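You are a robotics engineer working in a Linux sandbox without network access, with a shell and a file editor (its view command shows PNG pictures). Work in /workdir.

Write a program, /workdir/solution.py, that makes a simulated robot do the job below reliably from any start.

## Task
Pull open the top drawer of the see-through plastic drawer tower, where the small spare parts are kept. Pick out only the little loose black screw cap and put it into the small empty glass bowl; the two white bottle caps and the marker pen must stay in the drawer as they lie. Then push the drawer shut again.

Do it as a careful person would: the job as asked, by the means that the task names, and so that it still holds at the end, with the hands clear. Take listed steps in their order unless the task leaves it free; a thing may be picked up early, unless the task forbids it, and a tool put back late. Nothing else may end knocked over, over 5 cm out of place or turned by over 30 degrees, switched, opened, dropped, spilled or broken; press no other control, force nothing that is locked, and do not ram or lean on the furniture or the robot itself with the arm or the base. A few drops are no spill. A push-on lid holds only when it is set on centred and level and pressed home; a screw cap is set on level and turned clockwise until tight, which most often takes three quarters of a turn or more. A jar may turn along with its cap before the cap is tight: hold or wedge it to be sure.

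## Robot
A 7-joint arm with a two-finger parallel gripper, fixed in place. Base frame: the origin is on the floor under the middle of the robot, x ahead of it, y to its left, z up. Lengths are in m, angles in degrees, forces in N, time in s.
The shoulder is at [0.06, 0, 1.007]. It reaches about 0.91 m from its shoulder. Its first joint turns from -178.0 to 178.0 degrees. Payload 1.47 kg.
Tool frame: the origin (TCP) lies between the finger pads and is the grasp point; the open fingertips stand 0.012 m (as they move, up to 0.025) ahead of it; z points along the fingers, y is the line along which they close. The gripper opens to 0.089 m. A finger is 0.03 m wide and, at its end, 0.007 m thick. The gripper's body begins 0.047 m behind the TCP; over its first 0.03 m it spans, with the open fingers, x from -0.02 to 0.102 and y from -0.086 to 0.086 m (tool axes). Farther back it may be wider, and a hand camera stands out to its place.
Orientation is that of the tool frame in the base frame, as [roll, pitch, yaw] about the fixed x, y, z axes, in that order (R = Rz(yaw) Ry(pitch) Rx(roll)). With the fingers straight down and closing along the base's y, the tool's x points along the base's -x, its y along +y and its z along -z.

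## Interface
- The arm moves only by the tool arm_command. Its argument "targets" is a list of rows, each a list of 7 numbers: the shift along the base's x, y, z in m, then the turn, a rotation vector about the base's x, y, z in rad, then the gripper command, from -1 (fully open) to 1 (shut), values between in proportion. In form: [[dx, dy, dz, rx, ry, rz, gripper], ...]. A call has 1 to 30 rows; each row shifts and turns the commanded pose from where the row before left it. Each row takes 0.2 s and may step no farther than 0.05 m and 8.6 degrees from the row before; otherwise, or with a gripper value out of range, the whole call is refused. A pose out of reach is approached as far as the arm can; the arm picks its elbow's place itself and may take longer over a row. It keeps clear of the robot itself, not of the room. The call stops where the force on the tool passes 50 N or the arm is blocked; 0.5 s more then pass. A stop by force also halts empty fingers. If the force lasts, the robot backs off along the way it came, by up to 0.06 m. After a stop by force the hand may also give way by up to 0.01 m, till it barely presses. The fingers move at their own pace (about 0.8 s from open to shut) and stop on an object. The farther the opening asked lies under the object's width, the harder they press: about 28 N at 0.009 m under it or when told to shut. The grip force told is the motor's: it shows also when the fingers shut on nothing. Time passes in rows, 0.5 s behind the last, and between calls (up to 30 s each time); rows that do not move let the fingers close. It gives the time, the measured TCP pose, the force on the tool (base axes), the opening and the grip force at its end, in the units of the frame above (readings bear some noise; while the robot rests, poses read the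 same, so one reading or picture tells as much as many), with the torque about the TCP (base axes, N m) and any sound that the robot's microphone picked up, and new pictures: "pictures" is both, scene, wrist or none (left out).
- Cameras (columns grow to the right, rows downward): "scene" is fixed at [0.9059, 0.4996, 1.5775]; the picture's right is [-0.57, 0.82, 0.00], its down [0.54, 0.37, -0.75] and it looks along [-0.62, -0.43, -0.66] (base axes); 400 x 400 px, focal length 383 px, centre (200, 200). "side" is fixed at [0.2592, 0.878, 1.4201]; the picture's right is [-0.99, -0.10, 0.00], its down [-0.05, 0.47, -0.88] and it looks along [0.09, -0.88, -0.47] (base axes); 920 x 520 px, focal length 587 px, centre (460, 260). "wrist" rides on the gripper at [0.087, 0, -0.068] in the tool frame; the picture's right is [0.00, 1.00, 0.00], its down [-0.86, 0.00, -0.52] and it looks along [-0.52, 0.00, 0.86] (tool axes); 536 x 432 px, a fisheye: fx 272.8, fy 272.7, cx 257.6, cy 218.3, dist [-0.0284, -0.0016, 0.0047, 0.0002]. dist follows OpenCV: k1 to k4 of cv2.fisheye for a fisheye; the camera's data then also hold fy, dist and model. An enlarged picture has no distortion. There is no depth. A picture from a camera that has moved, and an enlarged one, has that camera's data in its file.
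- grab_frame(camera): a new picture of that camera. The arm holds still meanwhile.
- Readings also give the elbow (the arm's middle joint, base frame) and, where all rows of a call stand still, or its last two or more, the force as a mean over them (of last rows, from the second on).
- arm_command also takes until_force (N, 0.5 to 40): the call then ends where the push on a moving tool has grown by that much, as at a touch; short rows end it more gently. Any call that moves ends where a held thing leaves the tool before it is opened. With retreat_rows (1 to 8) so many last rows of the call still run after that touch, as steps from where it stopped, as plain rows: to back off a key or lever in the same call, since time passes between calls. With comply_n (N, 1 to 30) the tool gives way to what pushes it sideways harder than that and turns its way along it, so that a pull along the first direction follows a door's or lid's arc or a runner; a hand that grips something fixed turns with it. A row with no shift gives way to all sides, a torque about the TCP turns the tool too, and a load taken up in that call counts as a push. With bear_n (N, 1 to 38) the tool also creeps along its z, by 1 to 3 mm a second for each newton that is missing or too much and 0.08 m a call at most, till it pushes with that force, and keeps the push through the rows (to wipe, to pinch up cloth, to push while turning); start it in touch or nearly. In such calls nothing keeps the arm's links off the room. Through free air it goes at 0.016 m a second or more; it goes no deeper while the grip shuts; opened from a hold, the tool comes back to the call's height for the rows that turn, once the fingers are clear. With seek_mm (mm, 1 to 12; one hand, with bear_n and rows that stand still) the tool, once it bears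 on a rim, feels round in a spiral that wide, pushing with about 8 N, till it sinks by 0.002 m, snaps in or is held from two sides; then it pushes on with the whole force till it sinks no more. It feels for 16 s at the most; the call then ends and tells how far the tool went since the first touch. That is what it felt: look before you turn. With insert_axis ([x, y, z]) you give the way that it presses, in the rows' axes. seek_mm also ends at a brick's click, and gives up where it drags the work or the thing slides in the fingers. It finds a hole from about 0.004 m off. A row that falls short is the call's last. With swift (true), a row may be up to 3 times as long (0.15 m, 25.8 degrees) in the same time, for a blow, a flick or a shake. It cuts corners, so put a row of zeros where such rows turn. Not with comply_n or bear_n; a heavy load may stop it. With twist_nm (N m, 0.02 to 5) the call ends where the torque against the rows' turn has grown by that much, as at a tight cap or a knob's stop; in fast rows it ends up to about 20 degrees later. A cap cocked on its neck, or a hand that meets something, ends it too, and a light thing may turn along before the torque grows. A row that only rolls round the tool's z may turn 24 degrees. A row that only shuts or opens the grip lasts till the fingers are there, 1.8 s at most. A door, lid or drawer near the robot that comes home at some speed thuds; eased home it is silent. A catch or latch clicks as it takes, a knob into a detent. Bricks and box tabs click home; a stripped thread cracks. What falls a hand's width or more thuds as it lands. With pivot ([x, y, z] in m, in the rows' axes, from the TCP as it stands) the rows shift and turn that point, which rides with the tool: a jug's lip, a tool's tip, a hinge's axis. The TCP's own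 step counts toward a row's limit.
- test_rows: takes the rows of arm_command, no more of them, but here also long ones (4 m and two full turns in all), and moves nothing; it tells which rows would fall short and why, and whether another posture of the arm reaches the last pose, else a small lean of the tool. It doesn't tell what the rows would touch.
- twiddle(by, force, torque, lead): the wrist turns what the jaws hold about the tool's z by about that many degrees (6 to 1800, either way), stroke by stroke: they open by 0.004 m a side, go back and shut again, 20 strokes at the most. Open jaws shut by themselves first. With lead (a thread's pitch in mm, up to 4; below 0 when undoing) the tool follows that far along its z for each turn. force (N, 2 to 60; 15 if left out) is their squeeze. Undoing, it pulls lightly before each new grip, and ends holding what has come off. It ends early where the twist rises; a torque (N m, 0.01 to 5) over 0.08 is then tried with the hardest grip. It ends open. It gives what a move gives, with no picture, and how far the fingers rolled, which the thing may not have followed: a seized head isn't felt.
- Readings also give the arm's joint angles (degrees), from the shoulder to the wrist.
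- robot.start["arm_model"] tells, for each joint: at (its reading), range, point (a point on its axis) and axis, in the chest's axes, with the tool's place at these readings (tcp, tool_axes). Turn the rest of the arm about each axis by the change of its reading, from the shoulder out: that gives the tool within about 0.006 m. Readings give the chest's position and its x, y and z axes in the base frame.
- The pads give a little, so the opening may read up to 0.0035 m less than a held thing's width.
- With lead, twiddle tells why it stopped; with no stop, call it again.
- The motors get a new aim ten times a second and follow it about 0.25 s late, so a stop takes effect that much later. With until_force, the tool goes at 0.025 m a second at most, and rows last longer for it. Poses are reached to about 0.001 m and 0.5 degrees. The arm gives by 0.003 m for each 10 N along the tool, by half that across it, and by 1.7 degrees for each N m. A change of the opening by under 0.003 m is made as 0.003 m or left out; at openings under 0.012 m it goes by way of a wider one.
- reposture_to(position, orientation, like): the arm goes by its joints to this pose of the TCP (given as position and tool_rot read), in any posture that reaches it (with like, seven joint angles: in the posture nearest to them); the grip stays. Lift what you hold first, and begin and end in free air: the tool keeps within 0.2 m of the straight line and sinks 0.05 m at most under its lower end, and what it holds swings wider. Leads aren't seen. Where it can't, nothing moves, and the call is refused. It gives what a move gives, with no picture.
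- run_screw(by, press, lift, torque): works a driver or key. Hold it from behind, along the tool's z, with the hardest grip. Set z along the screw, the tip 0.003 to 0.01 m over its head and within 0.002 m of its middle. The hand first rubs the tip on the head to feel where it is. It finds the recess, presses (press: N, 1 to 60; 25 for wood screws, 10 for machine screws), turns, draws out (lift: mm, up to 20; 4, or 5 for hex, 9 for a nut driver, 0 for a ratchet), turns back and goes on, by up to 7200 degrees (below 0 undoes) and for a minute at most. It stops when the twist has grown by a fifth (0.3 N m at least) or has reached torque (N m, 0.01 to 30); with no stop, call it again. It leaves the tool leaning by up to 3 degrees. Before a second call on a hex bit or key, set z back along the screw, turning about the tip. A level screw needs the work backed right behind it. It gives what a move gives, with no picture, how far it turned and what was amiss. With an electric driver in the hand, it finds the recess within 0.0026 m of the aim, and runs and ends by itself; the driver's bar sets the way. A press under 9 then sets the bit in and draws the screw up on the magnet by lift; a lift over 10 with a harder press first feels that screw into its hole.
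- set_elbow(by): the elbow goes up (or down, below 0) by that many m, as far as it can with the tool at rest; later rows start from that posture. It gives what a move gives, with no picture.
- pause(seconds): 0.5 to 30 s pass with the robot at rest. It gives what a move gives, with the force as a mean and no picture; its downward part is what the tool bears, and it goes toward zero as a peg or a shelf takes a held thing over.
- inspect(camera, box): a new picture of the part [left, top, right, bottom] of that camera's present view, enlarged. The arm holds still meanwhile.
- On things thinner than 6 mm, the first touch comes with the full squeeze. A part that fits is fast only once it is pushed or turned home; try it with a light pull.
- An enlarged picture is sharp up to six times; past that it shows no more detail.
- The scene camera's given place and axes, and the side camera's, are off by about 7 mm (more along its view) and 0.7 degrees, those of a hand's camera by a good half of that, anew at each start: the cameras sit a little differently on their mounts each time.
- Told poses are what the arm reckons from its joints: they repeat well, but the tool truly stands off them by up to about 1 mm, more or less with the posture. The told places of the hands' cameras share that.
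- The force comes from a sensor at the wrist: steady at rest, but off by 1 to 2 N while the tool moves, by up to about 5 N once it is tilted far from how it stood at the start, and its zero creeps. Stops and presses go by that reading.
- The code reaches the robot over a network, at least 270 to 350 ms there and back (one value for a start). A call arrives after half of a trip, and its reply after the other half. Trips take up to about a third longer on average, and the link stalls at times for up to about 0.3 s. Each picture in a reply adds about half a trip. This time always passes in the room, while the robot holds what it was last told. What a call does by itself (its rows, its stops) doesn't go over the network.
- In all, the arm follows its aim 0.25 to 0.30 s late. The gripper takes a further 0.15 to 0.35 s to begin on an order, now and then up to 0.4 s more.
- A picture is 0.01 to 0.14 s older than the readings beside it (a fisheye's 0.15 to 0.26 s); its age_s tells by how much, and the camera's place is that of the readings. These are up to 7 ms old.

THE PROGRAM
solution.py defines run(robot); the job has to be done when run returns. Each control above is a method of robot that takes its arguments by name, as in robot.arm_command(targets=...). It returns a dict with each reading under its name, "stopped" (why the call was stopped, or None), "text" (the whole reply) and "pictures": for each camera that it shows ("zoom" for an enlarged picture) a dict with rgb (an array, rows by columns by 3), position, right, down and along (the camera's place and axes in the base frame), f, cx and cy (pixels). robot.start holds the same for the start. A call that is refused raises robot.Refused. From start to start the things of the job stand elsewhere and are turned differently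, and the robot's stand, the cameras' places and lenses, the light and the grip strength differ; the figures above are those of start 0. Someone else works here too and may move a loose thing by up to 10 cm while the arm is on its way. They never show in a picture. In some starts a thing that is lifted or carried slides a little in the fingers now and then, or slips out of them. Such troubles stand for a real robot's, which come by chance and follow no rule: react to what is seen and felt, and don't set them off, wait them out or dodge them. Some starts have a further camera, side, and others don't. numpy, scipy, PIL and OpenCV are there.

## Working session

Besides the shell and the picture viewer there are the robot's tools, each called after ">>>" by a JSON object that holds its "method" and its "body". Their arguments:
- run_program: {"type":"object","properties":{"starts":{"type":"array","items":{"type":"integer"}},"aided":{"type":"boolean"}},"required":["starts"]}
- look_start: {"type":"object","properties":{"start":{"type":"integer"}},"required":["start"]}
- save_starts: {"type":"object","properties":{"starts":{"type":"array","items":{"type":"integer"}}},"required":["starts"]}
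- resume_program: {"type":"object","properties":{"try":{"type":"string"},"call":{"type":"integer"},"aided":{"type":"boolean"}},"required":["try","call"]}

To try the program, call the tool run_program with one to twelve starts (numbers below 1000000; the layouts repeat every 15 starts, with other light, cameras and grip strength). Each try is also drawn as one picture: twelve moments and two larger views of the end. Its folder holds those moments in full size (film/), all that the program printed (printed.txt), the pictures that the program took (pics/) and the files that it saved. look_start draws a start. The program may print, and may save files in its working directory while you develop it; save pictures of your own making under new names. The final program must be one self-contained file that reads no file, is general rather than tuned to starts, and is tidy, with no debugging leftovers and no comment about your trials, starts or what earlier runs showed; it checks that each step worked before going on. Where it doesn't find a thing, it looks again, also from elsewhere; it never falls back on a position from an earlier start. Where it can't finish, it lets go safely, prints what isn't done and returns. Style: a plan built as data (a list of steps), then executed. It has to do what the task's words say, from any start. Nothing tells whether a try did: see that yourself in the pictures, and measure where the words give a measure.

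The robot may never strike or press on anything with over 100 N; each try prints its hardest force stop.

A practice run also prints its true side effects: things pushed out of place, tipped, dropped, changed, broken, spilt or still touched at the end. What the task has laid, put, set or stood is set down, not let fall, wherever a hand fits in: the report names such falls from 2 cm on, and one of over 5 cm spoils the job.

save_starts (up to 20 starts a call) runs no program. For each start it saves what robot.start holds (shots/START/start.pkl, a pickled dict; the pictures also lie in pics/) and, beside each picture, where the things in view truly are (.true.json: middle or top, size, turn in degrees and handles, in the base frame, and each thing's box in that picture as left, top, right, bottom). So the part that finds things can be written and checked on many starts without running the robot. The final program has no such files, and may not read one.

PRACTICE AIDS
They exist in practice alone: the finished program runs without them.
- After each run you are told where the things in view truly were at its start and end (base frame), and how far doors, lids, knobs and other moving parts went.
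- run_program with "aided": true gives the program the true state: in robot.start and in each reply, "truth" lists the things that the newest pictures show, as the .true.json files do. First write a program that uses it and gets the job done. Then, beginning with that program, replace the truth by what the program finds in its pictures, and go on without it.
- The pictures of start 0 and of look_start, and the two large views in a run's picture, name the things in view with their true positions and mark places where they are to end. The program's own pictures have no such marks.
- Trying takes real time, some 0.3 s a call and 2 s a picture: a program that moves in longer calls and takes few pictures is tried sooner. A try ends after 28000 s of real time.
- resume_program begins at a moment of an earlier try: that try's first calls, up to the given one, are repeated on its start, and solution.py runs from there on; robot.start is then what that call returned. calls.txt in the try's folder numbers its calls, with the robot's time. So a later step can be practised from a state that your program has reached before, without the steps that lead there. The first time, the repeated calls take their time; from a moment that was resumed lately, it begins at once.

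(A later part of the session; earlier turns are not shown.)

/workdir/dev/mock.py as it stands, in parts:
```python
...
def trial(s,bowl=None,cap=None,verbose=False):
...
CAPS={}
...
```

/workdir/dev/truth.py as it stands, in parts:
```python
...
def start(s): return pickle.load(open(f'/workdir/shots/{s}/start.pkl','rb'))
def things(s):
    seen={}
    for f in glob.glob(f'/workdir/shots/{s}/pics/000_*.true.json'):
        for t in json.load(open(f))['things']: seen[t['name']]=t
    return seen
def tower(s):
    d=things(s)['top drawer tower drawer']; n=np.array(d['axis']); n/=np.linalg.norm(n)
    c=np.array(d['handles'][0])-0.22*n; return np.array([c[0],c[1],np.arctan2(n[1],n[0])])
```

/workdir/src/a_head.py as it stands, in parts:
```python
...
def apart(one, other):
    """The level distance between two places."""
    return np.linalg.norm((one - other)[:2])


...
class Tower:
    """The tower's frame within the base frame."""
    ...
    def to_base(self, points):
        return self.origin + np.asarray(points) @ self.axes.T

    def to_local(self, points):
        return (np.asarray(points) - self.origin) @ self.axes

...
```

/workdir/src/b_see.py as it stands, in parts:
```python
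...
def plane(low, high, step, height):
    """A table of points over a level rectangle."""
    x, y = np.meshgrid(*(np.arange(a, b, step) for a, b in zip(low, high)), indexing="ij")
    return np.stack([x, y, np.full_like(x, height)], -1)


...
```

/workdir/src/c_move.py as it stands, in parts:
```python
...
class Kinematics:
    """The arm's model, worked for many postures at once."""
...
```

View /workdir/runs/011_start6/film.png

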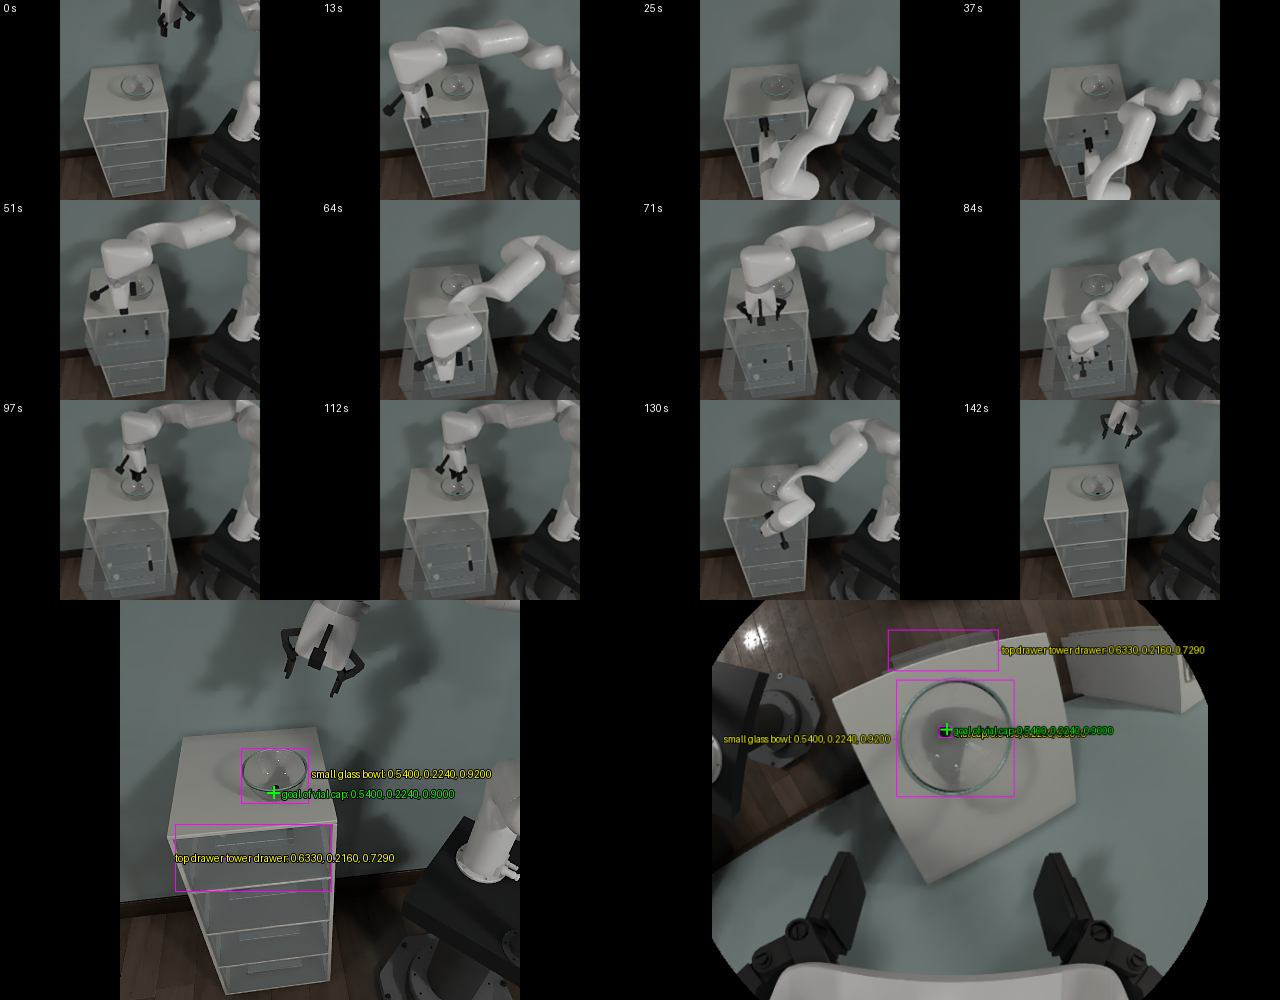

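```bash
cd /workdir; for s in 20 27; do echo == $s; grep -v "^    t=" runs/011_start$s/log.txt | grep -v untwist | cut -c1-150; cat runs/011_start$s/printed.txt; done
```

```text
== 20
find_tower
find_front
  BEGIN 6 fingers [ 0.  0. -1.] camera [0.553  0.8332 0.    ]
  REFIT [ 0.1426 -0.7785  0.7819] [ 3.9984 -3.606  -4.4937 -3.9103  1.0778 -2.1959] front 0.81
  BEGIN 4 fingers [ 0.  0. -1.] camera [ 0.9507 -0.31    0.    ]
  REFIT [ 0.1411 -0.7791  0.7823] [ 1.0537 -4.4256 -7.8293 -6.8121  4.1194 -0.1581] front 0.89
find_bowl
  BEGIN 72 fingers [ 0.0978 -0.4666 -0.879 ] camera [ 0.7968 -0.4925  0.3501]
  REFIT [ 0.1416 -0.7799  0.783 ] [ 0.8581 -4.2329 -9.1694 -7.0189  4.6623 -1.7589] front -0.0
  BOWL True [ 0.088 -0.03   0.884] [ 0.2251 -0.7391  0.884 ]
draw_by_handle
  BEGIN 22 fingers [-0.7895 -0.6138  0.    ] camera [ 0.6138 -0.7895  0.    ]
  FEEL 3 2.3
hook_front
  BEGIN 36 fingers [ 0.  0. -1.] camera [ 0.7054 -0.7088  0.    ]
  FEEL 5 inf
  FEEL 2 -8.4
pull_fully_open
  FEEL 6 2.3
pick_cap
  BEGIN 3 fingers [ 0.  0. -1.] camera [0.7088 0.7054 0.    ]
  CAP True [0.2673 0.0005 0.665 ] [ 0.3291 -0.5926  0.665 ] marker [0.3077 0.1221 0.2003 0.1236]
  BEGIN 600 fingers [-0.1231 -0.1225 -0.9848] camera [ 0.698   0.6947 -0.1736]
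  CAP True [0.267  0.0002 0.665 ] [ 0.3291 -0.593   0.665 ] marker [0.3062 0.1244 0.1988 0.1206]
  FEEL 3 -0.7
place_cap
  BEGIN 792 fingers [-0.0008 -0.342  -0.9397] camera [-0.0023 -0.9397  0.342 ]
  BOWL True [ 0.09  -0.026  0.884] [ 0.2221 -0.7365  0.884 ]
  FEEL 2 -3.8
see_cap_in_bowl
  BOWL True [ 0.09  -0.026  0.884] [ 0.2221 -0.7365  0.884 ]
  CAP True [ 0.0874 -0.0283  0.884 ] [ 0.2219 -0.7399  0.884 ] marker [0.3062 0.1244 0.1988 0.1206]
shut_drawer
  BEGIN 18 fingers [-0.1498 -0.5537 -0.8192] camera [ 0.9653 -0.2612 -0.    ]
  FEEL 2 inf
  FEEL 6 2.7
stand_clear
  BEGIN 72 fingers [-0.0072 -0.5601 -0.8284] camera [ 0.2611 -0.8007  0.5391]
  BOWL True [ 0.088 -0.028  0.884] [ 0.2221 -0.7393  0.884 ]
  CAP True [ 0.0844 -0.0303  0.884 ] [ 0.2212 -0.7435  0.884 ] marker [0.3062 0.1244 0.1988 0.1206]
Done: the cap lies in the bowl and the drawer is shut.
== 27
find_tower
find_front
  BEGIN 6 fingers [ 0.  0. -1.] camera [ 0.5522 -0.8337  0.    ]
  REFIT [0.2105 0.497  5.4965] [ 0.4421 -0.5691  1.3483 -4.0799  3.6957  0.3017] front 0.87
  BEGIN 4 fingers [ 0.  0. -1.] camera [0.951  0.3091 0.    ]
  REFIT [0.2109 0.4978 5.4959] [-0.6208 -1.3985 -0.6935 -7.089   4.2195  0.0922] front 0.99
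find_bowl
  BEGIN 72 fingers [ 0.1846  0.4396 -0.879 ] camera [0.8757 0.3325 0.3501]
  REFIT [0.2103 0.4973 5.4989] [-1.4491 -1.3681 -0.8464 -7.0063  5.7429 -1.9856] front -0.0
  BOWL True [-0.086 -0.084  0.884] [0.0901 0.4986 0.884 ]
draw_by_handle
  BEGIN 22 fingers [-0.6166  0.7873  0.    ] camera [-0.7873 -0.6166  0.    ]
  FEEL 3 0.7
hook_front
  BEGIN 36 fingers [ 0.  0. -1.] camera [0.7063 0.7079 0.    ]
  FEEL 5 inf
  FEEL 2 -5.9
pull_fully_open
  FEEL 6 -0.1
pick_cap
  BEGIN 3 fingers [ 0.  0. -1.] camera [ 0.7079 -0.7063  0.    ]
  CAP True [0.3763 0.0009 0.665 ] [0.4768 0.2327 0.665 ] marker [0.419  0.123  0.3115 0.1247]
  BEGIN 600 fingers [ 0.  0. -1.] camera [ 0.0011 -1.      0.    ]
  CAP True [0.377  0.0009 0.665 ] [0.4773 0.2322 0.665 ] marker [0.419  0.123  0.3115 0.1247]
  FEEL 3 -0.4
place_cap
  BEGIN 792 fingers [ 0.  0. -1.] camera [ 0.8666 -0.499   0.    ]
  BOWL True [-0.086 -0.084  0.884] [0.0896 0.4991 0.884 ]
  FEEL 2 -3.2
see_cap_in_bowl
  BOWL True [-0.084 -0.084  0.884] [0.091  0.4977 0.884 ]
  CAP True [-0.0889 -0.0842  0.884 ] [0.0874 0.501  0.884 ] marker [0.419  0.123  0.3115 0.1247]
shut_drawer
  BEGIN 18 fingers [-0.1491  0.5539 -0.8192] camera [ 0.2129 -0.791  -0.5736]
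  FEEL 2 2.6
  FEEL 6 2.6
stand_clear
  BEGIN 72 fingers [ 0.1356  0.3033 -0.9432] camera [ 0.989  -0.0981  0.1106]
  BOWL True [-0.086 -0.082  0.884] [0.091  0.5005 0.884 ]
  CAP True [-0.0891 -0.083   0.884 ] [0.088 0.502 0.884] marker [0.419  0.123  0.3115 0.1247]
Done: the cap lies in the bowl and the drawer is shut.
```

>>> {"method": "run_program", "body": {"starts": [60,61,62,63,64,65,67,68,69,70,71,73]}}

```text
start 60: the program ran to its end; ended at 133 s after 67 calls; force stops 0; side effects: none; picture: runs/012_start60/film.png
truly, at the start (base frame, m): top drawer tower drawer middle [0.633, 0.004, 0.729], slid to 0.0 (shut 0.0, open 0.304); vial cap middle [0.608, 0.028, 0.672], turned 135.0 degrees; small glass bowl middle [0.609, 0.036, 0.92], turned -110.0 degrees
truly, at the end (base frame, m): top drawer tower drawer middle [0.633, 0.004, 0.729], slid to -0.0 (shut 0.0, open 0.304); vial cap middle [0.609, 0.034, 0.891], turned 90.0 degrees; small glass bowl middle [0.609, 0.036, 0.92], turned -110.0 degrees
truly, parts that move: top drawer tower drawer slides from 0 (shut) to 304 (open) mm: 0 at the start, 0 to 304.2 on the way, -0 at the end; red dye lid turns from 0 (shut) to 165 (open) degrees: -0 at the start, -0 to -0 on the way, -0 at the end; yellow dye lid turns from 0 (shut) to 165 (open) degrees: -0 at the start, -0 to -0 on the way, -0 at the end; second drawer tower drawer slides from 0 (shut) to 304 (open) mm: 0 at the start, 0 to 0 on the way, 0 at the end
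Done: the cap lies in the bowl and the drawer is shut.

start 61: the program ran to its end; ended at 143 s after 70 calls; force stops 0; side effects: none; picture: runs/012_start61/film.png
truly, at the start (base frame, m): top drawer tower drawer middle [0.595, 0.4, 0.729], slid to 0.0 (shut 0.0, open 0.304); vial cap middle [0.546, 0.4, 0.672], turned 180.0 degrees; small glass bowl middle [0.616, 0.465, 0.92], turned -57.0 degrees
truly, at the end (base frame, m): top drawer tower drawer middle [0.595, 0.4, 0.729], slid to -0.0 (shut 0.0, open 0.304); vial cap middle [0.618, 0.467, 0.891], turned 73.0 degrees; small glass bowl middle [0.616, 0.465, 0.92], turned -57.0 degrees
truly, parts that move: top drawer tower drawer slides from 0 (shut) to 304 (open) mm: 0 at the start, 0 to 304.2 on the way, -0 at the end; red dye lid turns from 0 (shut) to 165 (open) degrees: -0 at the start, -0 to -0 on the way, -0 at the end; yellow dye lid turns from 0 (shut) to 165 (open) degrees: -0 at the start, -0 to -0 on the way, -0 at the end; second drawer tower drawer slides from 0 (shut) to 304 (open) mm: 0 at the start, 0 to 0 on the way, 0 at the end
Done: the cap lies in the bowl and the drawer is shut.

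start 62: the program ran to its end; ended at 138 s after 67 calls; force stops 0; side effects: none; picture: runs/012_start62/film.png
truly, at the start (base frame, m): top drawer tower drawer middle [0.595, 0.4, 0.729], slid to 0.0 (shut 0.0, open 0.304); small glass bowl middle [0.557, 0.279, 0.92], turned -89.0 degrees
truly, at the end (base frame, m): top drawer tower drawer middle [0.595, 0.4, 0.729], slid to -0.0 (shut 0.0, open 0.304); vial cap middle [0.56, 0.281, 0.891], turned 150.0 degrees; small glass bowl middle [0.557, 0.279, 0.92], turned -89.0 degrees
truly, parts that move: top drawer tower drawer slides from 0 (shut) to 304 (open) mm: 0 at the start, 0 to 304.2 on the way, -0 at the end; red dye lid turns from 0 (shut) to 165 (open) degrees: -0 at the start, -0 to -0 on the way, -0 at the end; second drawer tower drawer slides from 0 (shut) to 304 (open) mm: 0 at the start, 0 to 0 on the way, 0 at the end; yellow dye lid turns from 0 (shut) to 165 (open) degrees: -0 at the start, -0 to -0 on the way, -0 at the end
Done: the cap lies in the bowl and the drawer is shut.

start 63: the program ran to its end; ended at 142 s after 68 calls; force stops 0; side effects: none; picture: runs/012_start63/film.png
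truly, at the start (base frame, m): top drawer tower drawer middle [0.595, 0.4, 0.729], slid to 0.0 (shut 0.0, open 0.304); small glass bowl middle [0.557, 0.312, 0.92], turned 69.0 degrees
truly, at the end (base frame, m): top drawer tower drawer middle [0.595, 0.4, 0.729], slid to -0.0 (shut 0.0, open 0.304); vial cap middle [0.558, 0.313, 0.891], turned 150.0 degrees; small glass bowl middle [0.557, 0.312, 0.92], turned 69.0 degrees
truly, parts that move: top drawer tower drawer slides from 0 (shut) to 304 (open) mm: 0 at the start, 0 to 304.2 on the way, -0 at the end; red dye lid turns from 0 (shut) to 165 (open) degrees: -0 at the start, -0 to -0 on the way, -0 at the end; yellow dye lid turns from 0 (shut) to 165 (open) degrees: -0 at the start, -0 to -0 on the way, -0 at the end; second drawer tower drawer slides from 0 (shut) to 304 (open) mm: 0 at the start, 0 to 0 on the way, 0 at the end
Done: the cap lies in the bowl and the drawer is shut.

start 64: the program ran to its end; ended at 136 s after 66 calls; force stops 0; side effects: none; picture: runs/012_start64/film.png
truly, at the start (base frame, m): top drawer tower drawer middle [0.703, -0.138, 0.729], slid to 0.0 (shut 0.0, open 0.304); small glass bowl middle [0.782, -0.115, 0.92], turned 177.0 degrees
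truly, at the end (base frame, m): top drawer tower drawer middle [0.703, -0.138, 0.729], slid to -0.0 (shut 0.0, open 0.304); vial cap middle [0.785, -0.116, 0.891], turned 108.0 degrees; small glass bowl middle [0.782, -0.115, 0.92], turned 177.0 degrees
truly, parts that move: top drawer tower drawer slides from 0 (shut) to 304 (open) mm: 0 at the start, 0 to 304.2 on the way, -0 at the end; second drawer tower drawer slides from 0 (shut) to 304 (open) mm: 0 at the start, 0 to 0 on the way, 0 at the end; red dye lid turns from 0 (shut) to 165 (open) degrees: -0 at the start, -0 to -0 on the way, -0 at the end; yellow dye lid turns from 0 (shut) to 165 (open) degrees: -0 at the start, -0 to -0 on the way, -0 at the end
Done: the cap lies in the bowl and the drawer is shut.

start 65: the program ran to its end; ended at 142 s after 69 calls; force stops 0; side effects: none; picture: runs/012_start65/film.png
truly, at the start (base frame, m): top drawer tower drawer middle [0.145, -0.774, 0.729], slid to 0.0 (shut 0.0, open 0.304); small glass bowl middle [0.222, -0.738, 0.92], turned -98.0 degrees
truly, at the end (base frame, m): top drawer tower drawer middle [0.145, -0.774, 0.729], slid to -0.0 (shut 0.0, open 0.304); vial cap middle [0.177, -0.715, 0.891], turned -90.0 degrees; small glass bowl middle [0.176, -0.709, 0.92], turned -97.0 degrees
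truly, parts that move: top drawer tower drawer slides from 0 (shut) to 304 (open) mm: 0 at the start, 0 to 304.2 on the way, -0 at the end; red dye lid turns from 0 (shut) to 165 (open) degrees: -0 at the start, -0 to -0 on the way, -0 at the end; yellow dye lid turns from 0 (shut) to 165 (open) degrees: -0 at the start, -0 to -0 on the way, -0 at the end; second drawer tower drawer slides from 0 (shut) to 304 (open) mm: 0 at the start, 0 to 0 on the way, 0 at the end
Done: the cap lies in the bowl and the drawer is shut.

start 67: the program ran to its end; ended at 156 s after 70 calls; force stops 0; side effects: none; picture: runs/012_start67/film.png
truly, at the start (base frame, m): top drawer tower drawer middle [0.739, -0.102, 0.729], slid to 0.0 (shut 0.0, open 0.304); small glass bowl middle [0.765, 0.028, 0.92], turned 117.0 degrees
truly, at the end (base frame, m): top drawer tower drawer middle [0.739, -0.102, 0.729], slid to -0.0 (shut 0.0, open 0.304); vial cap middle [0.765, 0.029, 0.891], turned 0.0 degrees; small glass bowl middle [0.765, 0.028, 0.92], turned 117.0 degrees
truly, parts that move: top drawer tower drawer slides from 0 (shut) to 304 (open) mm: 0 at the start, 0 to 304.2 on the way, -0 at the end; red dye lid turns from 0 (shut) to 165 (open) degrees: -0 at the start, -0 to -0 on the way, -0 at the end; yellow dye lid turns from 0 (shut) to 165 (open) degrees: -0 at the start, -0 to -0 on the way, -0 at the end; second drawer tower drawer slides from 0 (shut) to 304 (open) mm: 0 at the start, 0 to 0 on the way, 0 at the end
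Done: the cap lies in the bowl and the drawer is shut.

start 68: the program ran to its end; ended at 147 s after 69 calls; force stops 0; side effects: none; picture: runs/012_start68/film.png
truly, at the start (base frame, m): top drawer tower drawer middle [0.4, -0.595, 0.729], slid to 0.0 (shut 0.0, open 0.304); small glass bowl middle [0.479, -0.644, 0.92], turned 139.0 degrees
truly, at the end (base frame, m): top drawer tower drawer middle [0.4, -0.595, 0.729], slid to -0.0 (shut 0.0, open 0.304); vial cap middle [0.478, -0.645, 0.891], turned 2.0 degrees; small glass bowl middle [0.479, -0.644, 0.92], turned 139.0 degrees
truly, parts that move: top drawer tower drawer slides from 0 (shut) to 304 (open) mm: 0 at the start, 0 to 304.2 on the way, -0 at the end; red dye lid turns from 0 (shut) to 165 (open) degrees: -0 at the start, -0 to -0 on the way, -0 at the end; second drawer tower drawer slides from 0 (shut) to 304 (open) mm: 0 at the start, 0 to 0 on the way, 0 at the end; yellow dye lid turns from 0 (shut) to 165 (open) degrees: -0 at the start, -0 to -0 on the way, -0 at the end
Done: the cap lies in the bowl and the drawer is shut.

start 69: the program ran to its end; ended at 140 s after 71 calls; force stops 0; side effects: none; picture: runs/012_start69/film.png
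truly, at the start (base frame, m): top drawer tower drawer middle [0.633, -0.138, 0.729], slid to 0.0 (shut 0.0, open 0.304); small glass bowl middle [0.692, -0.054, 0.92], turned 22.0 degrees
truly, at the end (base frame, m): top drawer tower drawer middle [0.633, -0.138, 0.729], slid to -0.0 (shut 0.0, open 0.304); vial cap middle [0.692, -0.054, 0.891], turned 120.0 degrees; small glass bowl middle [0.692, -0.054, 0.92], turned 22.0 degrees
truly, parts that move: top drawer tower drawer slides from 0 (shut) to 304 (open) mm: 0 at the start, 0 to 302.7 on the way, -0 at the end; red dye lid turns from 0 (shut) to 165 (open) degrees: -0 at the start, -0 to -0 on the way, -0 at the end; second drawer tower drawer slides from 0 (shut) to 304 (open) mm: 0 at the start, 0 to 0 on the way, 0 at the end; yellow dye lid turns from 0 (shut) to 165 (open) degrees: -0 at the start, -0 to -0 on the way, -0 at the end
Done: the cap lies in the bowl and the drawer is shut.

start 70: the program ran to its end; ended at 149 s after 68 calls; force stops 0; side effects: none; picture: runs/012_start70/film.png
truly, at the start (base frame, m): top drawer tower drawer middle [0.739, -0.173, 0.729], slid to 0.0 (shut 0.0, open 0.304); vial cap middle [0.791, -0.127, 0.672], turned 135.0 degrees; small glass bowl middle [0.767, -0.032, 0.92], turned 67.0 degrees
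truly, at the end (base frame, m): top drawer tower drawer middle [0.739, -0.173, 0.729], slid to -0.0 (shut 0.0, open 0.304); vial cap middle [0.765, -0.033, 0.891], turned 15.0 degrees; small glass bowl middle [0.767, -0.032, 0.92], turned 67.0 degrees
truly, parts that move: top drawer tower drawer slides from 0 (shut) to 304 (open) mm: 0 at the start, 0 to 304.2 on the way, -0 at the end; red dye lid turns from 0 (shut) to 165 (open) degrees: -0 at the start, -0 to -0 on the way, -0 at the end; yellow dye lid turns from 0 (shut) to 165 (open) degrees: -0 at the start, -0 to -0 on the way, -0 at the end; second drawer tower drawer slides from 0 (shut) to 304 (open) mm: 0 at the start, 0 to 0 on the way, 0 at the end
Done: the cap lies in the bowl and the drawer is shut.

start 71: the program ran to its end; ended at 137 s after 66 calls; force stops 0; side effects: none; picture: runs/012_start71/film.png
truly, at the start (base frame, m): top drawer tower drawer middle [0.703, -0.138, 0.729], slid to 0.0 (shut 0.0, open 0.304); small glass bowl middle [0.659, -0.212, 0.92], turned 109.0 degrees
truly, at the end (base frame, m): top drawer tower drawer middle [0.703, -0.138, 0.729], slid to -0.0 (shut 0.0, open 0.304); vial cap middle [0.66, -0.21, 0.891], turned 90.0 degrees; small glass bowl middle [0.659, -0.212, 0.92], turned 110.0 degrees
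truly, parts that move: top drawer tower drawer slides from 0 (shut) to 304 (open) mm: 0 at the start, 0 to 304.2 on the way, -0 at the end; second drawer tower drawer slides from 0 (shut) to 304 (open) mm: 0 at the start, 0 to 0 on the way, 0 at the end; red dye lid turns from 0 (shut) to 165 (open) degrees: -0 at the start, -0 to -0 on the way, -0 at the end; yellow dye lid turns from 0 (shut) to 165 (open) degrees: -0 at the start, -0 to -0 on the way, -0 at the end
Done: the cap lies in the bowl and the drawer is shut.

start 73: the program ran to its end; ended at 143 s after 65 calls; force stops 0; side effects: none; picture: runs/012_start73/film.png
truly, at the start (base frame, m): top drawer tower drawer middle [0.55, 0.545, 0.729], slid to 0.0 (shut 0.0, open 0.304); vial cap middle [0.55, 0.598, 0.672], turned -90.0 degrees; small glass bowl middle [0.448, 0.623, 0.92], turned -71.0 degrees
truly, at the end (base frame, m): top drawer tower drawer middle [0.55, 0.545, 0.729], slid to -0.0 (shut 0.0, open 0.304); vial cap middle [0.448, 0.623, 0.891], turned -90.0 degrees; small glass bowl middle [0.448, 0.623, 0.92], turned -71.0 degrees
truly, parts that move: top drawer tower drawer slides from 0 (shut) to 304 (open) mm: 0 at the start, 0 to 304.2 on the way, -0 at the end; red dye lid turns from 0 (shut) to 165 (open) degrees: -0 at the start, -0 to -0 on the way, -0 at the end; yellow dye lid turns from 0 (shut) to 165 (open) degrees: -0 at the start, -0 to -0 on the way, -0 at the end; second drawer tower drawer slides from 0 (shut) to 304 (open) mm: 0 at the start, 0 to 0 on the way, 0 at the end
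Done: the cap lies in the bowl and the drawer is shut.
```

```bash
cd /workdir; for s in 60 61 62 63 64 65 67 68 69 70 71 73; do echo "== $s $(grep FEEL runs/012_start$s/log.txt | awk '{printf "%s:%s ", $2,$3}') | $(grep -c TROUBLE runs/012_start$s/log.txt)"; done; grep -A30 "^place_cap" runs/012_start65/log.txt | cut -c1-220; grep BOWL runs/012_start65/log.txt
```

```text
== 60 3:1.8 5:inf 2:-8.8 6:3.0 3:-0.4 2:-2.9 2:inf 6:3.2  | 0
== 61 3:4.0 5:inf 2:-7.1 6:1.8 3:-1.6 2:-4.1 2:3.5 6:3.4  | 0
== 62 3:1.6 5:inf 2:-6.6 6:0.5 3:0.0 2:-2.8 2:3.2 6:2.7  | 0
== 63 3:2.5 5:inf 2:-6.2 6:0.1 3:0.5 2:-6.1 2:2.9 6:2.8  | 0
== 64 3:-1.2 5:inf 2:-6.9 6:1.3 3:0.8 2:-4.8 2:3.3 6:2.6  | 0
== 65 3:0.8 5:inf 2:-8.2 6:2.4 3:0.1 2:-6.5 2:inf 6:2.9  | 0
== 67 3:2.5 5:inf 2:-5.8 6:0.3 3:-0.3 2:-2.0 2:2.1 6:2.4  | 0
== 68 3:2.8 5:inf 2:-7.3 6:1.2 3:0.2 2:-1.5 2:3.5 6:3.0  | 0
== 69 3:-0.4 5:inf 2:-7.6 6:-0.2 3:0.1 2:-2.2 2:inf 6:3.5  | 0
== 70 3:3.3 5:inf 2:-5.6 6:-0.2 3:0.3 2:-1.5 2:2.4 6:2.8  | 0
== 71 3:2.9 5:inf 2:-6.2 6:0.5 3:0.2 2:-6.3 2:2.6 6:2.6  | 0
== 73 3:0.9 5:inf 2:-6.2 6:0.6 3:0.7 2:-0.4 2:3.6 6:2.3  | 0
place_cap
    untwist 87.5 [-55.1, 30.6, -3.2, 69.2, -8.2, 78.2, -101.1]
    t=95.1 rows=18  p=[0.2209, -0.7321, 1.0103] F=[-0.5, 0.0, -0.2] w=0.0177 q=[-65.3, 48.1, -23.8, 48.6, 14.8, 66.3, 7.6]  
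  BEGIN 792 fingers [-0.0005 -0.342  -0.9397] camera [-0.0014 -0.9397  0.342 ]
  BOWL True [0.078 0.024 0.884] [ 0.176  -0.7086  0.884 ]
    untwist 95.1 [-65.3, 48.1, -23.8, 48.6, 14.8, 66.3, 7.6]
    t=100.2 rows=2  p=[0.1763, -0.7037, 1.0097] F=[-0.2, 0.0, -0.1] w=0.0177 q=[-70.9, 49.0, -22.3, 42.8, 16.0, 80.2, 4.2]  
  BEGIN 792 fingers [-0.0003 -0.1736 -0.9848] camera [-0.0015 -0.9848  0.1736]
  BOWL True [0.078 0.024 0.884] [ 0.176  -0.7086  0.884 ]
    t=102.0 rows=1  p=[0.1757, -0.7049, 1.0013] F=[-0.2, 0.2, 0.2] w=0.0177 q=[-71.1, 49.5, -22.2, 43.3, 16.1, 79.6, 4.1]  
    t=108.9 rows=33 {'until_force': 2} p=[0.1761, -0.7046, 0.9172] F=[-0.1, 0.5, 0.6] w=0.0177 q=[-67.7, 48.2, -22.3, 60.0, 16.3, 65.0, 2.7] stopped in row 30: the force on the tool changed by as much as was asked; the c
  FEEL 2 -6.5
    t=109.9 rows=1  p=[0.1758, -0.7047, 0.9205] F=[-0.1, 0.0, -0.1] w=0.0177 q=[-67.7, 48.0, -22.4, 59.7, 16.2, 65.4, 2.7]  
    t=111.4 rows=1  p=[0.1759, -0.7047, 0.9203] F=[-0.1, -0.1, -0.1] w=0.0267 q=[-67.7, 48.0, -22.3, 59.7, 16.2, 65.4, 2.7]  
    t=112.5 rows=1  p=[0.1759, -0.7047, 0.9203] F=[-0.2, -0.3, -0.2] w=0.0267 q=[-67.8, 48.0, -22.3, 59.7, 16.2, 65.4, 2.7]  
    t=114.5 rows=6  p=[0.1756, -0.7046, 1.0095] F=[-0.1, 0.2, -0.2] w=0.0267 q=[-71.7, 50.7, -21.9, 39.6, 15.7, 82.1, 4.6]  
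see_cap_in_bowl
    t=117.0 rows=1  p=[0.1758, -0.7045, 1.0095] F=[-0.3, 0.1, 0.0] w=0.0887 q=[-71.7, 50.7, -21.9, 39.5, 15.7, 82.1, 4.6]  
  BOWL True [0.078 0.024 0.884] [ 0.176  -0.7086  0.884 ]
  CAP True [0.0739 0.02   0.884 ] [ 0.1759 -0.7143  0.884 ] marker [0.3042 0.1249 0.1968 0.1277]
shut_drawer
    untwist 117.0 [-71.7, 50.7, -21.9, 39.5, 15.7, 82.1, 4.6]
    t=121.9 rows=14  p=[0.5452, -0.3795, 1.0096] F=[0.0, 0.5, 0.2] w=0.0 q=[-12.8, 21.4, -17.2, 90.6, -31.4, 63.4, -0.4]  
  BEGIN 18 fingers [-0.1493 -0.5538 -0.8192] camera [ 0.9655 -0.2603 -0.    ]
    t=124.3 rows=8  p=[0.5468, -0.3783, 0.8654] F=[-0.1, 0.5, 0.0] w=0.0 q=[-13.1, 31.3, -18.1, 99.5, -34.6, 47.6, 10.1]  
    t=127.0 rows=9 {'until_force': 2} p=[0.528, -0.3952, 0.865] F=[0.7, 1.4, -0.3] w=0.0 q=[-14.7, 29.8, -19.0, 102.2, -35.4, 45.1, 8.9]  
  FEEL 2 inf
    t=131.5 rows=18  p=[0.3262, -0.5978, 0.8648] F=[1.9, 1.7, 0.0] w=0.0 q=[-41.9, 30.9, -23.1, 105.2, -32.3, 24.2, -17.0]  
    t=134.2 rows=12 {'until_force': 6} p=[0.3126, -0.6108, 0.8653] F=[1.5, 2.3, -0.2] w=0.0 q=[-44.5, 31.6, -22.2, 104.1, -31.0, 23.6, -19.8] stopped in row 9: the force on the tool changed by as much as was asked; the c
  FEEL 6 2.9
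    t=135.4 rows=2  p=[0.3465, -0.5762, 0.8653] F=[-0.5, -0.6, 0.3] w=0.0 q=[-37.4, 29.6, -24.5, 107.0, -34.1, 25.3, -12.8]  
  BOWL True [ 0.088 -0.03   0.884] [ 0.2218 -0.7392  0.884 ]
  BOWL True [0.078 0.024 0.884] [ 0.176  -0.7086  0.884 ]
  BOWL True [0.078 0.024 0.884] [ 0.176  -0.7086  0.884 ]
  BOWL True [0.078 0.024 0.884] [ 0.176  -0.7086  0.884 ]
  BOWL True [0.076 0.024 0.884] [ 0.1746 -0.71    0.884 ]
```

View /workdir/runs/012_start65/film.png

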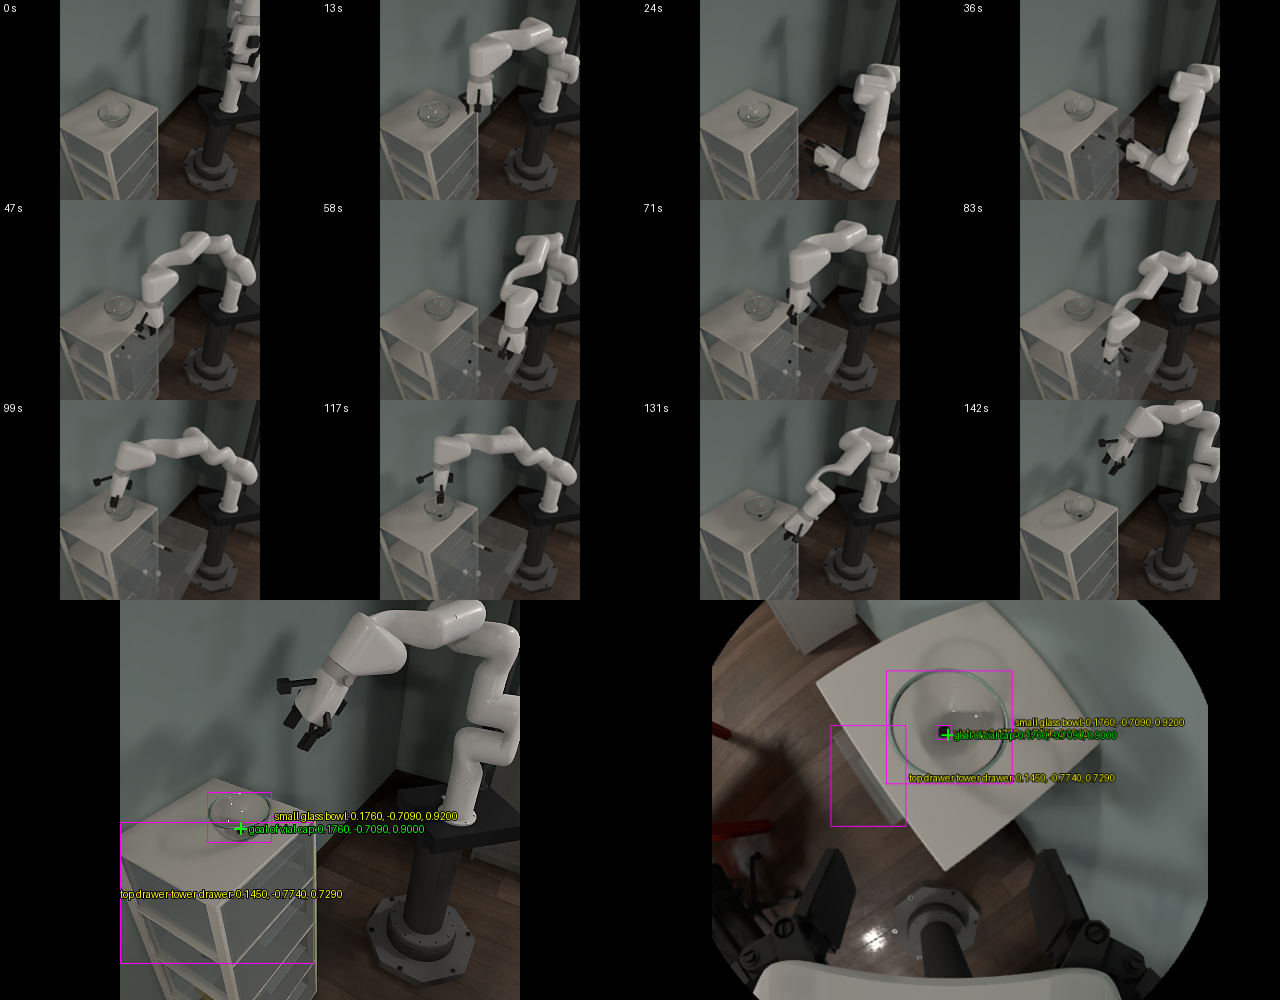

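```bash
cd /workdir; cat dev/mock.py; cat dev/both.sh; cat dev/truth.py
```

```text
import sys,time,pickle
sys.path.insert(0,'/workdir/dev'); import truth
src=''.join(open(f'/workdir/src/{f}.py').read() for f in ('a_head','b_see','c_move','d_job'))
exec(src)
np.set_printoptions(precision=3,suppress=True,linewidth=200)
class Mock:
    class Refused(Exception): pass
    def __init__(s,start):
        s.start=start; s.k=Kinematics(start); s.q=np.radians([start['joint angles']]); s.w=.089; s.thing=0; s.rows=0; s.notes=[]
        s.aim=s.k.forward(s.q)[0]; s.start=dict(start,**s.read())
    def read(s,stopped=None):
        p=s.k.forward(s.q)[0]
        return {'position':p.position[0],'tool_rot':Rotation.from_matrix(p.axes[0]).as_euler('xyz',degrees=True),'joint angles':np.degrees(s.q[0]),'width':s.w,'stopped':stopped}
    def arm_command(s,targets,**k):
        assert 1<=len(targets)<=30
        a=s.k.forward(s.q)[0]
        for r in targets:
            r=np.array(r); assert np.linalg.norm(r[:3])<=.05 and np.linalg.norm(r[3:6])<=np.radians(8.6),r
            a=Pose(a.position+r[:3],turn(r[3:6])@a.axes); s.q=s.k.follow(s.q,a); s.rows+=1
            if (s.q<s.k.limits[:,0]).any() or (s.q>s.k.limits[:,1]).any(): s.notes.append('LIMIT')
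        s.w=max((1-r[6])/2*.089,s.thing)
        return s.read()
    def test_rows(s,targets):
        assert len(targets)<=30
        assert sum(np.linalg.norm(r[:3]) for r in targets)<4
        return {'text':'every row is in reach'}
    def reposture_to(s,position,orientation,like):
        s.q=np.radians([like]); s.notes.append('u'); return s.read()
def trial(s,bowl=None,cap=None,verbose=False):
    global fit_tower,find_top,front_likeness,clutter
    T=Tower(*truth.tower(s)); st=truth.start(s); st['pictures']={}
    b=T.to_local([v for k,v in truth.things(s%15).items() if 'glass bowl' in k][0]['centre']); b[2]=BOWL_FLOOR
    if bowl is not None: b=bowl(b,T)
    c=np.array(CAPS[s%15]+(FLOOR,))
    if cap is not None: c=cap(c,T)
    R=Mock(st); W={'cap':c,'bowl':b}
    fit_tower=lambda v,t:(T,np.zeros(6),1); find_top=lambda v:T
    front_likeness=lambda v,t: float(np.allclose(t.out,T.out)); clutter=lambda v,t,c,p:np.zeros(len(p))
    Job.look=lambda s:0
    def sb(j,v): j.bowl=W['bowl'].copy(); return True
    def sc(j,v,on_top):
        if on_top!=(W['cap'][2]>FLOOR): return False
        j.cap=W['cap'].copy(); return True
    Job.spot_bowl=sb; Job.spot_cap=sc
    def feel(a,aim,d,force,beyond):
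        a.move(aim); return np.inf if force==5 else 0.0
    Arm.feel=feel
    def grip(a,o):
        p=T.to_local(a.pose.position)
        if o==0: R.thing=.0235 if abs(a.pose.axes[2,2])<.2 else .0175; R.notes.append(f'g{np.degrees(np.arccos(-a.pose.axes[2,2])):.0f}')
        else:
            if R.thing==.0175: W['cap']=W['bowl'].copy(); R.notes.append(f'r{np.degrees(np.arccos(-a.pose.axes[2,2])):.0f}')
            R.thing=0
        a.opening=o; a.send([a.pose])
    Arm.grip=grip
    global print
    import builtins; msgs=[]; print=lambda *a:msgs.append(' '.join(map(str,a)))
    _init=Job.__init__
    t0=time.time()
    def init(j,r): _init(j,r); j.views=[0]
    Job.__init__=init
    try: run(R)
    finally: print=builtins.print; Job.__init__=_init
    ok=len(msgs)==1 and msgs[0].startswith('Done')
    print(s,'ok ' if ok else 'BAD',f'{time.time()-t0:.0f}s rows {R.rows}',b[:2],f'r={apart(T.to_base(b),R.k.shoulder):.2f}',c[:2],' '.join(R.notes),'' if ok else sorted(set(msgs)),flush=True)
CAPS={}
for L,r in {0:'005_start0',1:'007_start1',2:'006_start2',3:'006_start3',4:'006_start4',5:'007_start5',7:'006_start7',**{i:f'008_start{i}' for i in range(8,15)}}.items():
    x=[x for x in pickle.load(open(f'/workdir/runs/{r}/views.pkl','rb')) if x['name']=='drawer'][0]
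    CAPS[L]=tuple(Tower(*truth.tower(L)).to_local([t for t in x['truth'] if 'vial' in t['name']][0]['centre'])[:2])
CAPS[6]=(.3,0.)
if __name__=='__main__':
    for s in eval(sys.argv[1]): trial(s)
export OMP_NUM_THREADS=1 OPENBLAS_NUM_THREADS=1
timeout 550 python $1 "$2" > /tmp/k0.txt 2>&1 &
timeout 550 python $1 "$3" > /tmp/k1.txt 2>&1
wait
cat /tmp/k0.txt /tmp/k1.txt | sort -n -s | cut -c1-330
import json,pickle,numpy as np,glob
def start(s): return pickle.load(open(f'/workdir/shots/{s}/start.pkl','rb'))
def things(s):
    seen={}
    for f in glob.glob(f'/workdir/shots/{s}/pics/000_*.true.json'):
        for t in json.load(open(f))['things']: seen[t['name']]=t
    return seen
def tower(s):
    d=things(s)['top drawer tower drawer']; n=np.array(d['axis']); n/=np.linalg.norm(n)
    c=np.array(d['handles'][0])-0.22*n; return np.array([c[0],c[1],np.arctan2(n[1],n[0])])
```

```bash
cd /workdir; cat > dev/stress.py <<'E'
import sys; sys.path.insert(0,'/workdir/dev')
import mock, numpy as np
for s in eval(sys.argv[1]):
    rng=np.random.default_rng(s+1000)
    def bowl(b,T):
        for _ in range(100):
            a=rng.uniform(0,2*np.pi); n=b+rng.uniform(.05,.1)*np.array([np.cos(a),np.sin(a),0])
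            if np.abs(n[:2]).max()<.135: return n
        return b
    def cap(c,T):
        for _ in range(100):
            a=rng.uniform(0,2*np.pi); n=c+rng.uniform(.05,.1)*np.array([np.cos(a),np.sin(a),0])
            if abs(n[1])<.15 and .14<n[0]<.48: return n
        return c
    mock.trial(s,bowl,cap)
E
bash dev/both.sh dev/stress.py "range(0,55,2)" "range(1,55,2)"
```

```text
0 ok  7s rows 287 [-0.03  -0.017] r=0.61 [0.29  0.011] u u g90 u u u g0 r0 
1 ok  8s rows 293 [-0.05  -0.098] r=0.78 [0.398 0.086] u u u g90 u u u g0 r27 
2 ok  8s rows 277 [0.047 0.052] r=0.61 [0.27  0.104] g90 u u u g10 r0 
3 ok  8s rows 330 [-0.035  0.091] r=0.66 [ 0.311 -0.135] u u g90 u u u g20 r0 u u 
4 ok  8s rows 276 [ 0.027 -0.071] r=0.69 [0.294 0.053] u u g90 u u u u g0 r10 
5 ok  8s rows 272 [0.072 0.051] r=0.70 [ 0.318 -0.085] g90 u g10 r10 
6 ok  8s rows 311 [0.04  0.128] r=0.48 [0.282 0.059] u u u u g90 g20 r0 
7 ok  8s rows 319 [ 0.026 -0.093] r=0.73 [ 0.277 -0.008] g90 u u g10 r20 
8 ok  8s rows 308 [ 0.006 -0.   ] r=0.69 [0.298 0.097] u u g90 u u u u g0 r10 
9 ok  8s rows 312 [ 0.089 -0.078] r=0.57 [0.369 0.068] g90 u u u u g10 r0 
10 ok  8s rows 280 [ 0.024 -0.078] r=0.73 [ 0.382 -0.028] u u g90 u u u u g0 r20 
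11 BAD 24s rows 160 [0.045 0.126] r=0.57 [0.165 0.049] u g90 u u u u ['Could not pick up the black cap: the arm has no clear way there.', 'Not done: pick up the black cap; set the cap down in the bowl; see that the cap lies in the bowl; push the drawer shut; stand clear with the cap in the bowl.']
12 ok  8s rows 316 [-0.114 -0.001] r=0.58 [0.384 0.093] u u u u u g90 u g0 r0 u u 
13 ok  8s rows 317 [-0.122 -0.101] r=0.78 [ 0.348 -0.005] g90 u g0 r27 u 
14 ok  8s rows 314 [-0.112  0.086] r=0.73 [ 0.39  -0.132] u u u g90 u u u u g20 r20 
15 ok  8s rows 273 [-0.002  0.056] r=0.54 [ 0.314 -0.042] u u g90 u u u g0 r0 
16 ok  8s rows 275 [-0.001  0.006] r=0.67 [0.315 0.063] g90 u u u g0 r10 
17 ok  8s rows 276 [0.127 0.076] r=0.53 [0.389 0.024] g90 u u u g0 r0 
18 ok  8s rows 323 [-0.012  0.047] r=0.66 [ 0.373 -0.115] u u u u g90 u u u g10 r10 
19 BAD 25s rows 161 [-0.015 -0.003] r=0.68 [0.16  0.019] u g90 u u u u ['Could not pick up the black cap: the arm has no clear way there.', 'Not done: pick up the black cap; set the cap down in the bowl; see that the cap lies in the bowl; push the drawer shut; stand clear with the cap in the bowl.']
20 BAD 27s rows 205 [ 0.034 -0.059] r=0.81 [0.344 0.039] g90 u g0 r0 ['Could not set the cap down in the bowl: the arm has no clear way there.', 'Not done: set the cap down in the bowl; see that the cap lies in the bowl; push the drawer shut; stand clear with the cap in the bowl.']
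21 ok  8s rows 284 [0.043 0.098] r=0.51 [ 0.356 -0.003] u u u g90 g0 r0 
22 ok  8s rows 292 [-0.003 -0.119] r=0.77 [ 0.326 -0.116] u u u g90 u u u g10 r20 u 
23 ok  8s rows 313 [-0.089  0.002] r=0.77 [ 0.352 -0.047] u u g90 u u u u g0 r27 
24 ok  8s rows 322 [-0.001 -0.045] r=0.62 [0.243 0.117] g90 u u u u g30 u r0 
25 ok  8s rows 271 [ 0.123 -0.067] r=0.65 [0.301 0.012] u g90 u u u u g0 r0 
26 BAD 24s rows 160 [0.006 0.133] r=0.60 [ 0.184 -0.031] u g90 u u u u ['Could not pick up the black cap: the arm has no clear way there.', 'Not done: pick up the black cap; set the cap down in the bowl; see that the cap lies in the bowl; push the drawer shut; stand clear with the cap in the bowl.']
27 ok  8s rows 298 [-0.006 -0.07 ] r=0.46 [ 0.331 -0.02 ] u u u u g90 u g0 r0 u u u 
28 ok  8s rows 314 [ 0.004 -0.109] r=0.67 [ 0.227 -0.052] u g90 u g20 r10 
29 ok  8s rows 281 [ 0.008 -0.023] r=0.67 [ 0.366 -0.055] u u g90 u u u u g0 r10 
30 ok  8s rows 276 [0.054 0.045] r=0.51 [ 0.379 -0.073] u u u g90 u u u g0 r0 
31 ok  8s rows 293 [0.016 0.016] r=0.65 [0.424 0.022] g90 u u g10 r0 
32 ok  8s rows 279 [0.092 0.078] r=0.56 [0.396 0.036] g90 u u u g0 r0 
33 ok  8s rows 275 [0.092 0.005] r=0.60 [ 0.381 -0.088] g90 u u u g0 r0 
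34 ok  8s rows 310 [ 0.028 -0.079] r=0.69 [0.335 0.045] g90 u u u u g0 r10 
35 ok  8s rows 285 [0.061 0.033] r=0.72 [ 0.292 -0.094] u g90 g10 r20 
36 ok  8s rows 309 [0.029 0.06 ] r=0.55 [0.291 0.068] u u g90 u g10 r0 u u u 
37 ok  8s rows 309 [ 0.055 -0.052] r=0.68 [ 0.253 -0.095] u g90 u u u g10 r10 
38 ok  8s rows 319 [-0.064 -0.03 ] r=0.76 [0.224 0.043] u g90 u u u u g30 r20 
39 ok  8s rows 287 [-0.056 -0.13 ] r=0.72 [ 0.278 -0.041] g90 u u u u g0 r10 
40 ok  8s rows 338 [ 0.114 -0.032] r=0.63 [ 0.344 -0.131] g90 u u u u g20 r0 u 
41 ok  8s rows 309 [0.046 0.043] r=0.60 [ 0.306 -0.047] g90 u u u u g0 r0 
42 ok  8s rows 295 [-0.126 -0.031] r=0.57 [ 0.299 -0.04 ] u u g90 u u u g0 r0 u u 
43 ok  8s rows 318 [-0.041 -0.054] r=0.74 [0.186 0.056] g90 g30 r20 
44 ok  8s rows 319 [0.054 0.062] r=0.59 [ 0.404 -0.054] u g90 u u u u g0 r0 
45 ok  8s rows 268 [ 0.087 -0.059] r=0.57 [ 0.334 -0.077] u u g90 u u u g0 r0 
46 ok  8s rows 275 [ 0.066 -0.017] r=0.64 [ 0.322 -0.061] u g90 u u u g0 r0 
47 ok  8s rows 280 [-0.019  0.098] r=0.64 [0.272 0.107] g90 u u u g10 r0 
48 ok  8s rows 284 [0.04  0.033] r=0.62 [ 0.367 -0.071] u u u u g90 u u u g0 r0 
49 ok  8s rows 275 [-0.034  0.006] r=0.69 [ 0.265 -0.085] u u g90 u u u u g10 r10 
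50 ok  8s rows 272 [ 0.026 -0.029] r=0.79 [ 0.322 -0.001] g90 u g0 r27 u 
51 ok  8s rows 275 [ 0.089 -0.   ] r=0.58 [0.32  0.056] g90 u g10 r0 
52 ok  8s rows 274 [ 0.069 -0.038] r=0.66 [ 0.226 -0.   ] u u u g90 u u u g20 r10 
53 ok  8s rows 315 [-0.002 -0.133] r=0.77 [ 0.305 -0.05 ] g90 u u u u g0 r20 
54 ok  8s rows 272 [ 0.116 -0.086] r=0.56 [0.222 0.058] u u u g90 u u u u g30 u r0 u 
```

```bash
cd /workdir; cat > /tmp/r.py <<'E'
import sys; sys.path.insert(0,'/workdir/dev')
from mock import *
g=plane((-.125,-.125),(.126,.126),.005,0).reshape(-1,3)
for L in range(15):
    T=Tower(*truth.tower(L)); b=T.to_local([v for k,v in truth.things(L).items() if 'glass bowl' in k][0]['centre'])
    d=np.linalg.norm(g[:,:2]-b[:2],axis=1); c=g[(d>.04)&(d<.1)]
    r=np.linalg.norm(T.to_base(c)[:,:2]-(.06,0),axis=1)
    print(L,b[:2],'r %.3f'%apart(T.to_base(b),np.array([.06,0,0])),'max %.3f'%r.max(),'share>.79 %.2f >.82 %.2f >.84 %.2f'%((r>.79).mean(),(r>.82).mean(),(r>.84).mean()), 'cap',np.array(CAPS[L]), 'shoulder', T.to_local(np.array([.06,0,0]))[:2])
k=Kinematics(truth.start(0)); print(k.span, k.points, k.tcp)
E
python /tmp/r.py; grep -h "glass bowl" runs/00[67]_start[57]/printed.txt 2>/dev/null | head
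```

```text
0 [ 0.05  -0.006] r 0.550 max 0.649 share>.79 0.00 >.82 0.00 >.84 0.00 cap [0.349 0.   ] shoulder [0.412 0.407]
1 [-0.011 -0.065] r 0.725 max 0.824 share>.79 0.11 >.82 0.01 >.84 0.00 cap [0.363 0.   ] shoulder [0.545 0.4  ]
2 [0.048 0.121] r 0.570 max 0.669 share>.79 0.00 >.82 0.00 >.84 0.00 cap [0.31  0.038] shoulder [0.545 0.4  ]
3 [0.048 0.088] r 0.587 max 0.685 share>.79 0.00 >.82 0.00 >.84 0.00 cap [ 0.31  -0.049] shoulder [0.545 0.4  ]
4 [-0.03  -0.071] r 0.731 max 0.829 share>.79 0.13 >.82 0.02 >.84 0.00 cap [0.25 0.  ] shoulder [0.562 0.358]
5 [ 0.091 -0.029] r 0.756 max 0.855 share>.79 0.48 >.82 0.22 >.84 0.07 cap [ 0.268 -0.   ] shoulder [0.498 0.607]
6 [0.081 0.059] r 0.530 max 0.629 share>.79 0.00 >.82 0.00 >.84 0.00 cap [0.3 0. ] shoulder [0.262 0.557]
7 [ 0.084 -0.111] r 0.706 max 0.785 share>.79 0.00 >.82 0.00 >.84 0.00 cap [ 0.31  -0.049] shoulder [0.562 0.407]
8 [-0.039 -0.079] r 0.768 max 0.866 share>.79 0.30 >.82 0.14 >.84 0.05 cap [0.278 0.   ] shoulder [0.605 0.34 ]
9 [ 0.027 -0.101] r 0.634 max 0.725 share>.79 0.00 >.82 0.00 >.84 0.00 cap [0.308 0.048] shoulder [0.512 0.308]
10 [ 0.09 -0.12] r 0.708 max 0.784 share>.79 0.00 >.82 0.00 >.84 0.00 cap [ 0.311 -0.069] shoulder [0.612 0.357]
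11 [-0.011  0.084] r 0.635 max 0.735 share>.79 0.00 >.82 0.00 >.84 0.00 cap [0.252 0.001] shoulder [0.562 0.358]
12 [-0.083 -0.084] r 0.499 max 0.594 share>.79 0.00 >.82 0.00 >.84 0.00 cap [0.377 0.   ] shoulder [ 0.248 -0.457]
13 [-0.068 -0.102] r 0.734 max 0.827 share>.79 0.17 >.82 0.01 >.84 0.00 cap [ 0.261 -0.   ] shoulder [ 0.555 -0.49 ]
14 [-0.039  0.055] r 0.673 max 0.773 share>.79 0.00 >.82 0.00 >.84 0.00 cap [ 0.31  -0.073] shoulder [0.562 0.358]
0.6489083327337254 [[ 0.06   0.     1.007]
 [ 0.06   0.     1.007]
 [ 0.044 -0.056  1.294]
 [ 0.057 -0.006  1.305]
 [ 0.131  0.288  1.482]
 [ 0.131  0.288  1.482]
 [ 0.15   0.362  1.385]] [0.15  0.362 1.235]
```

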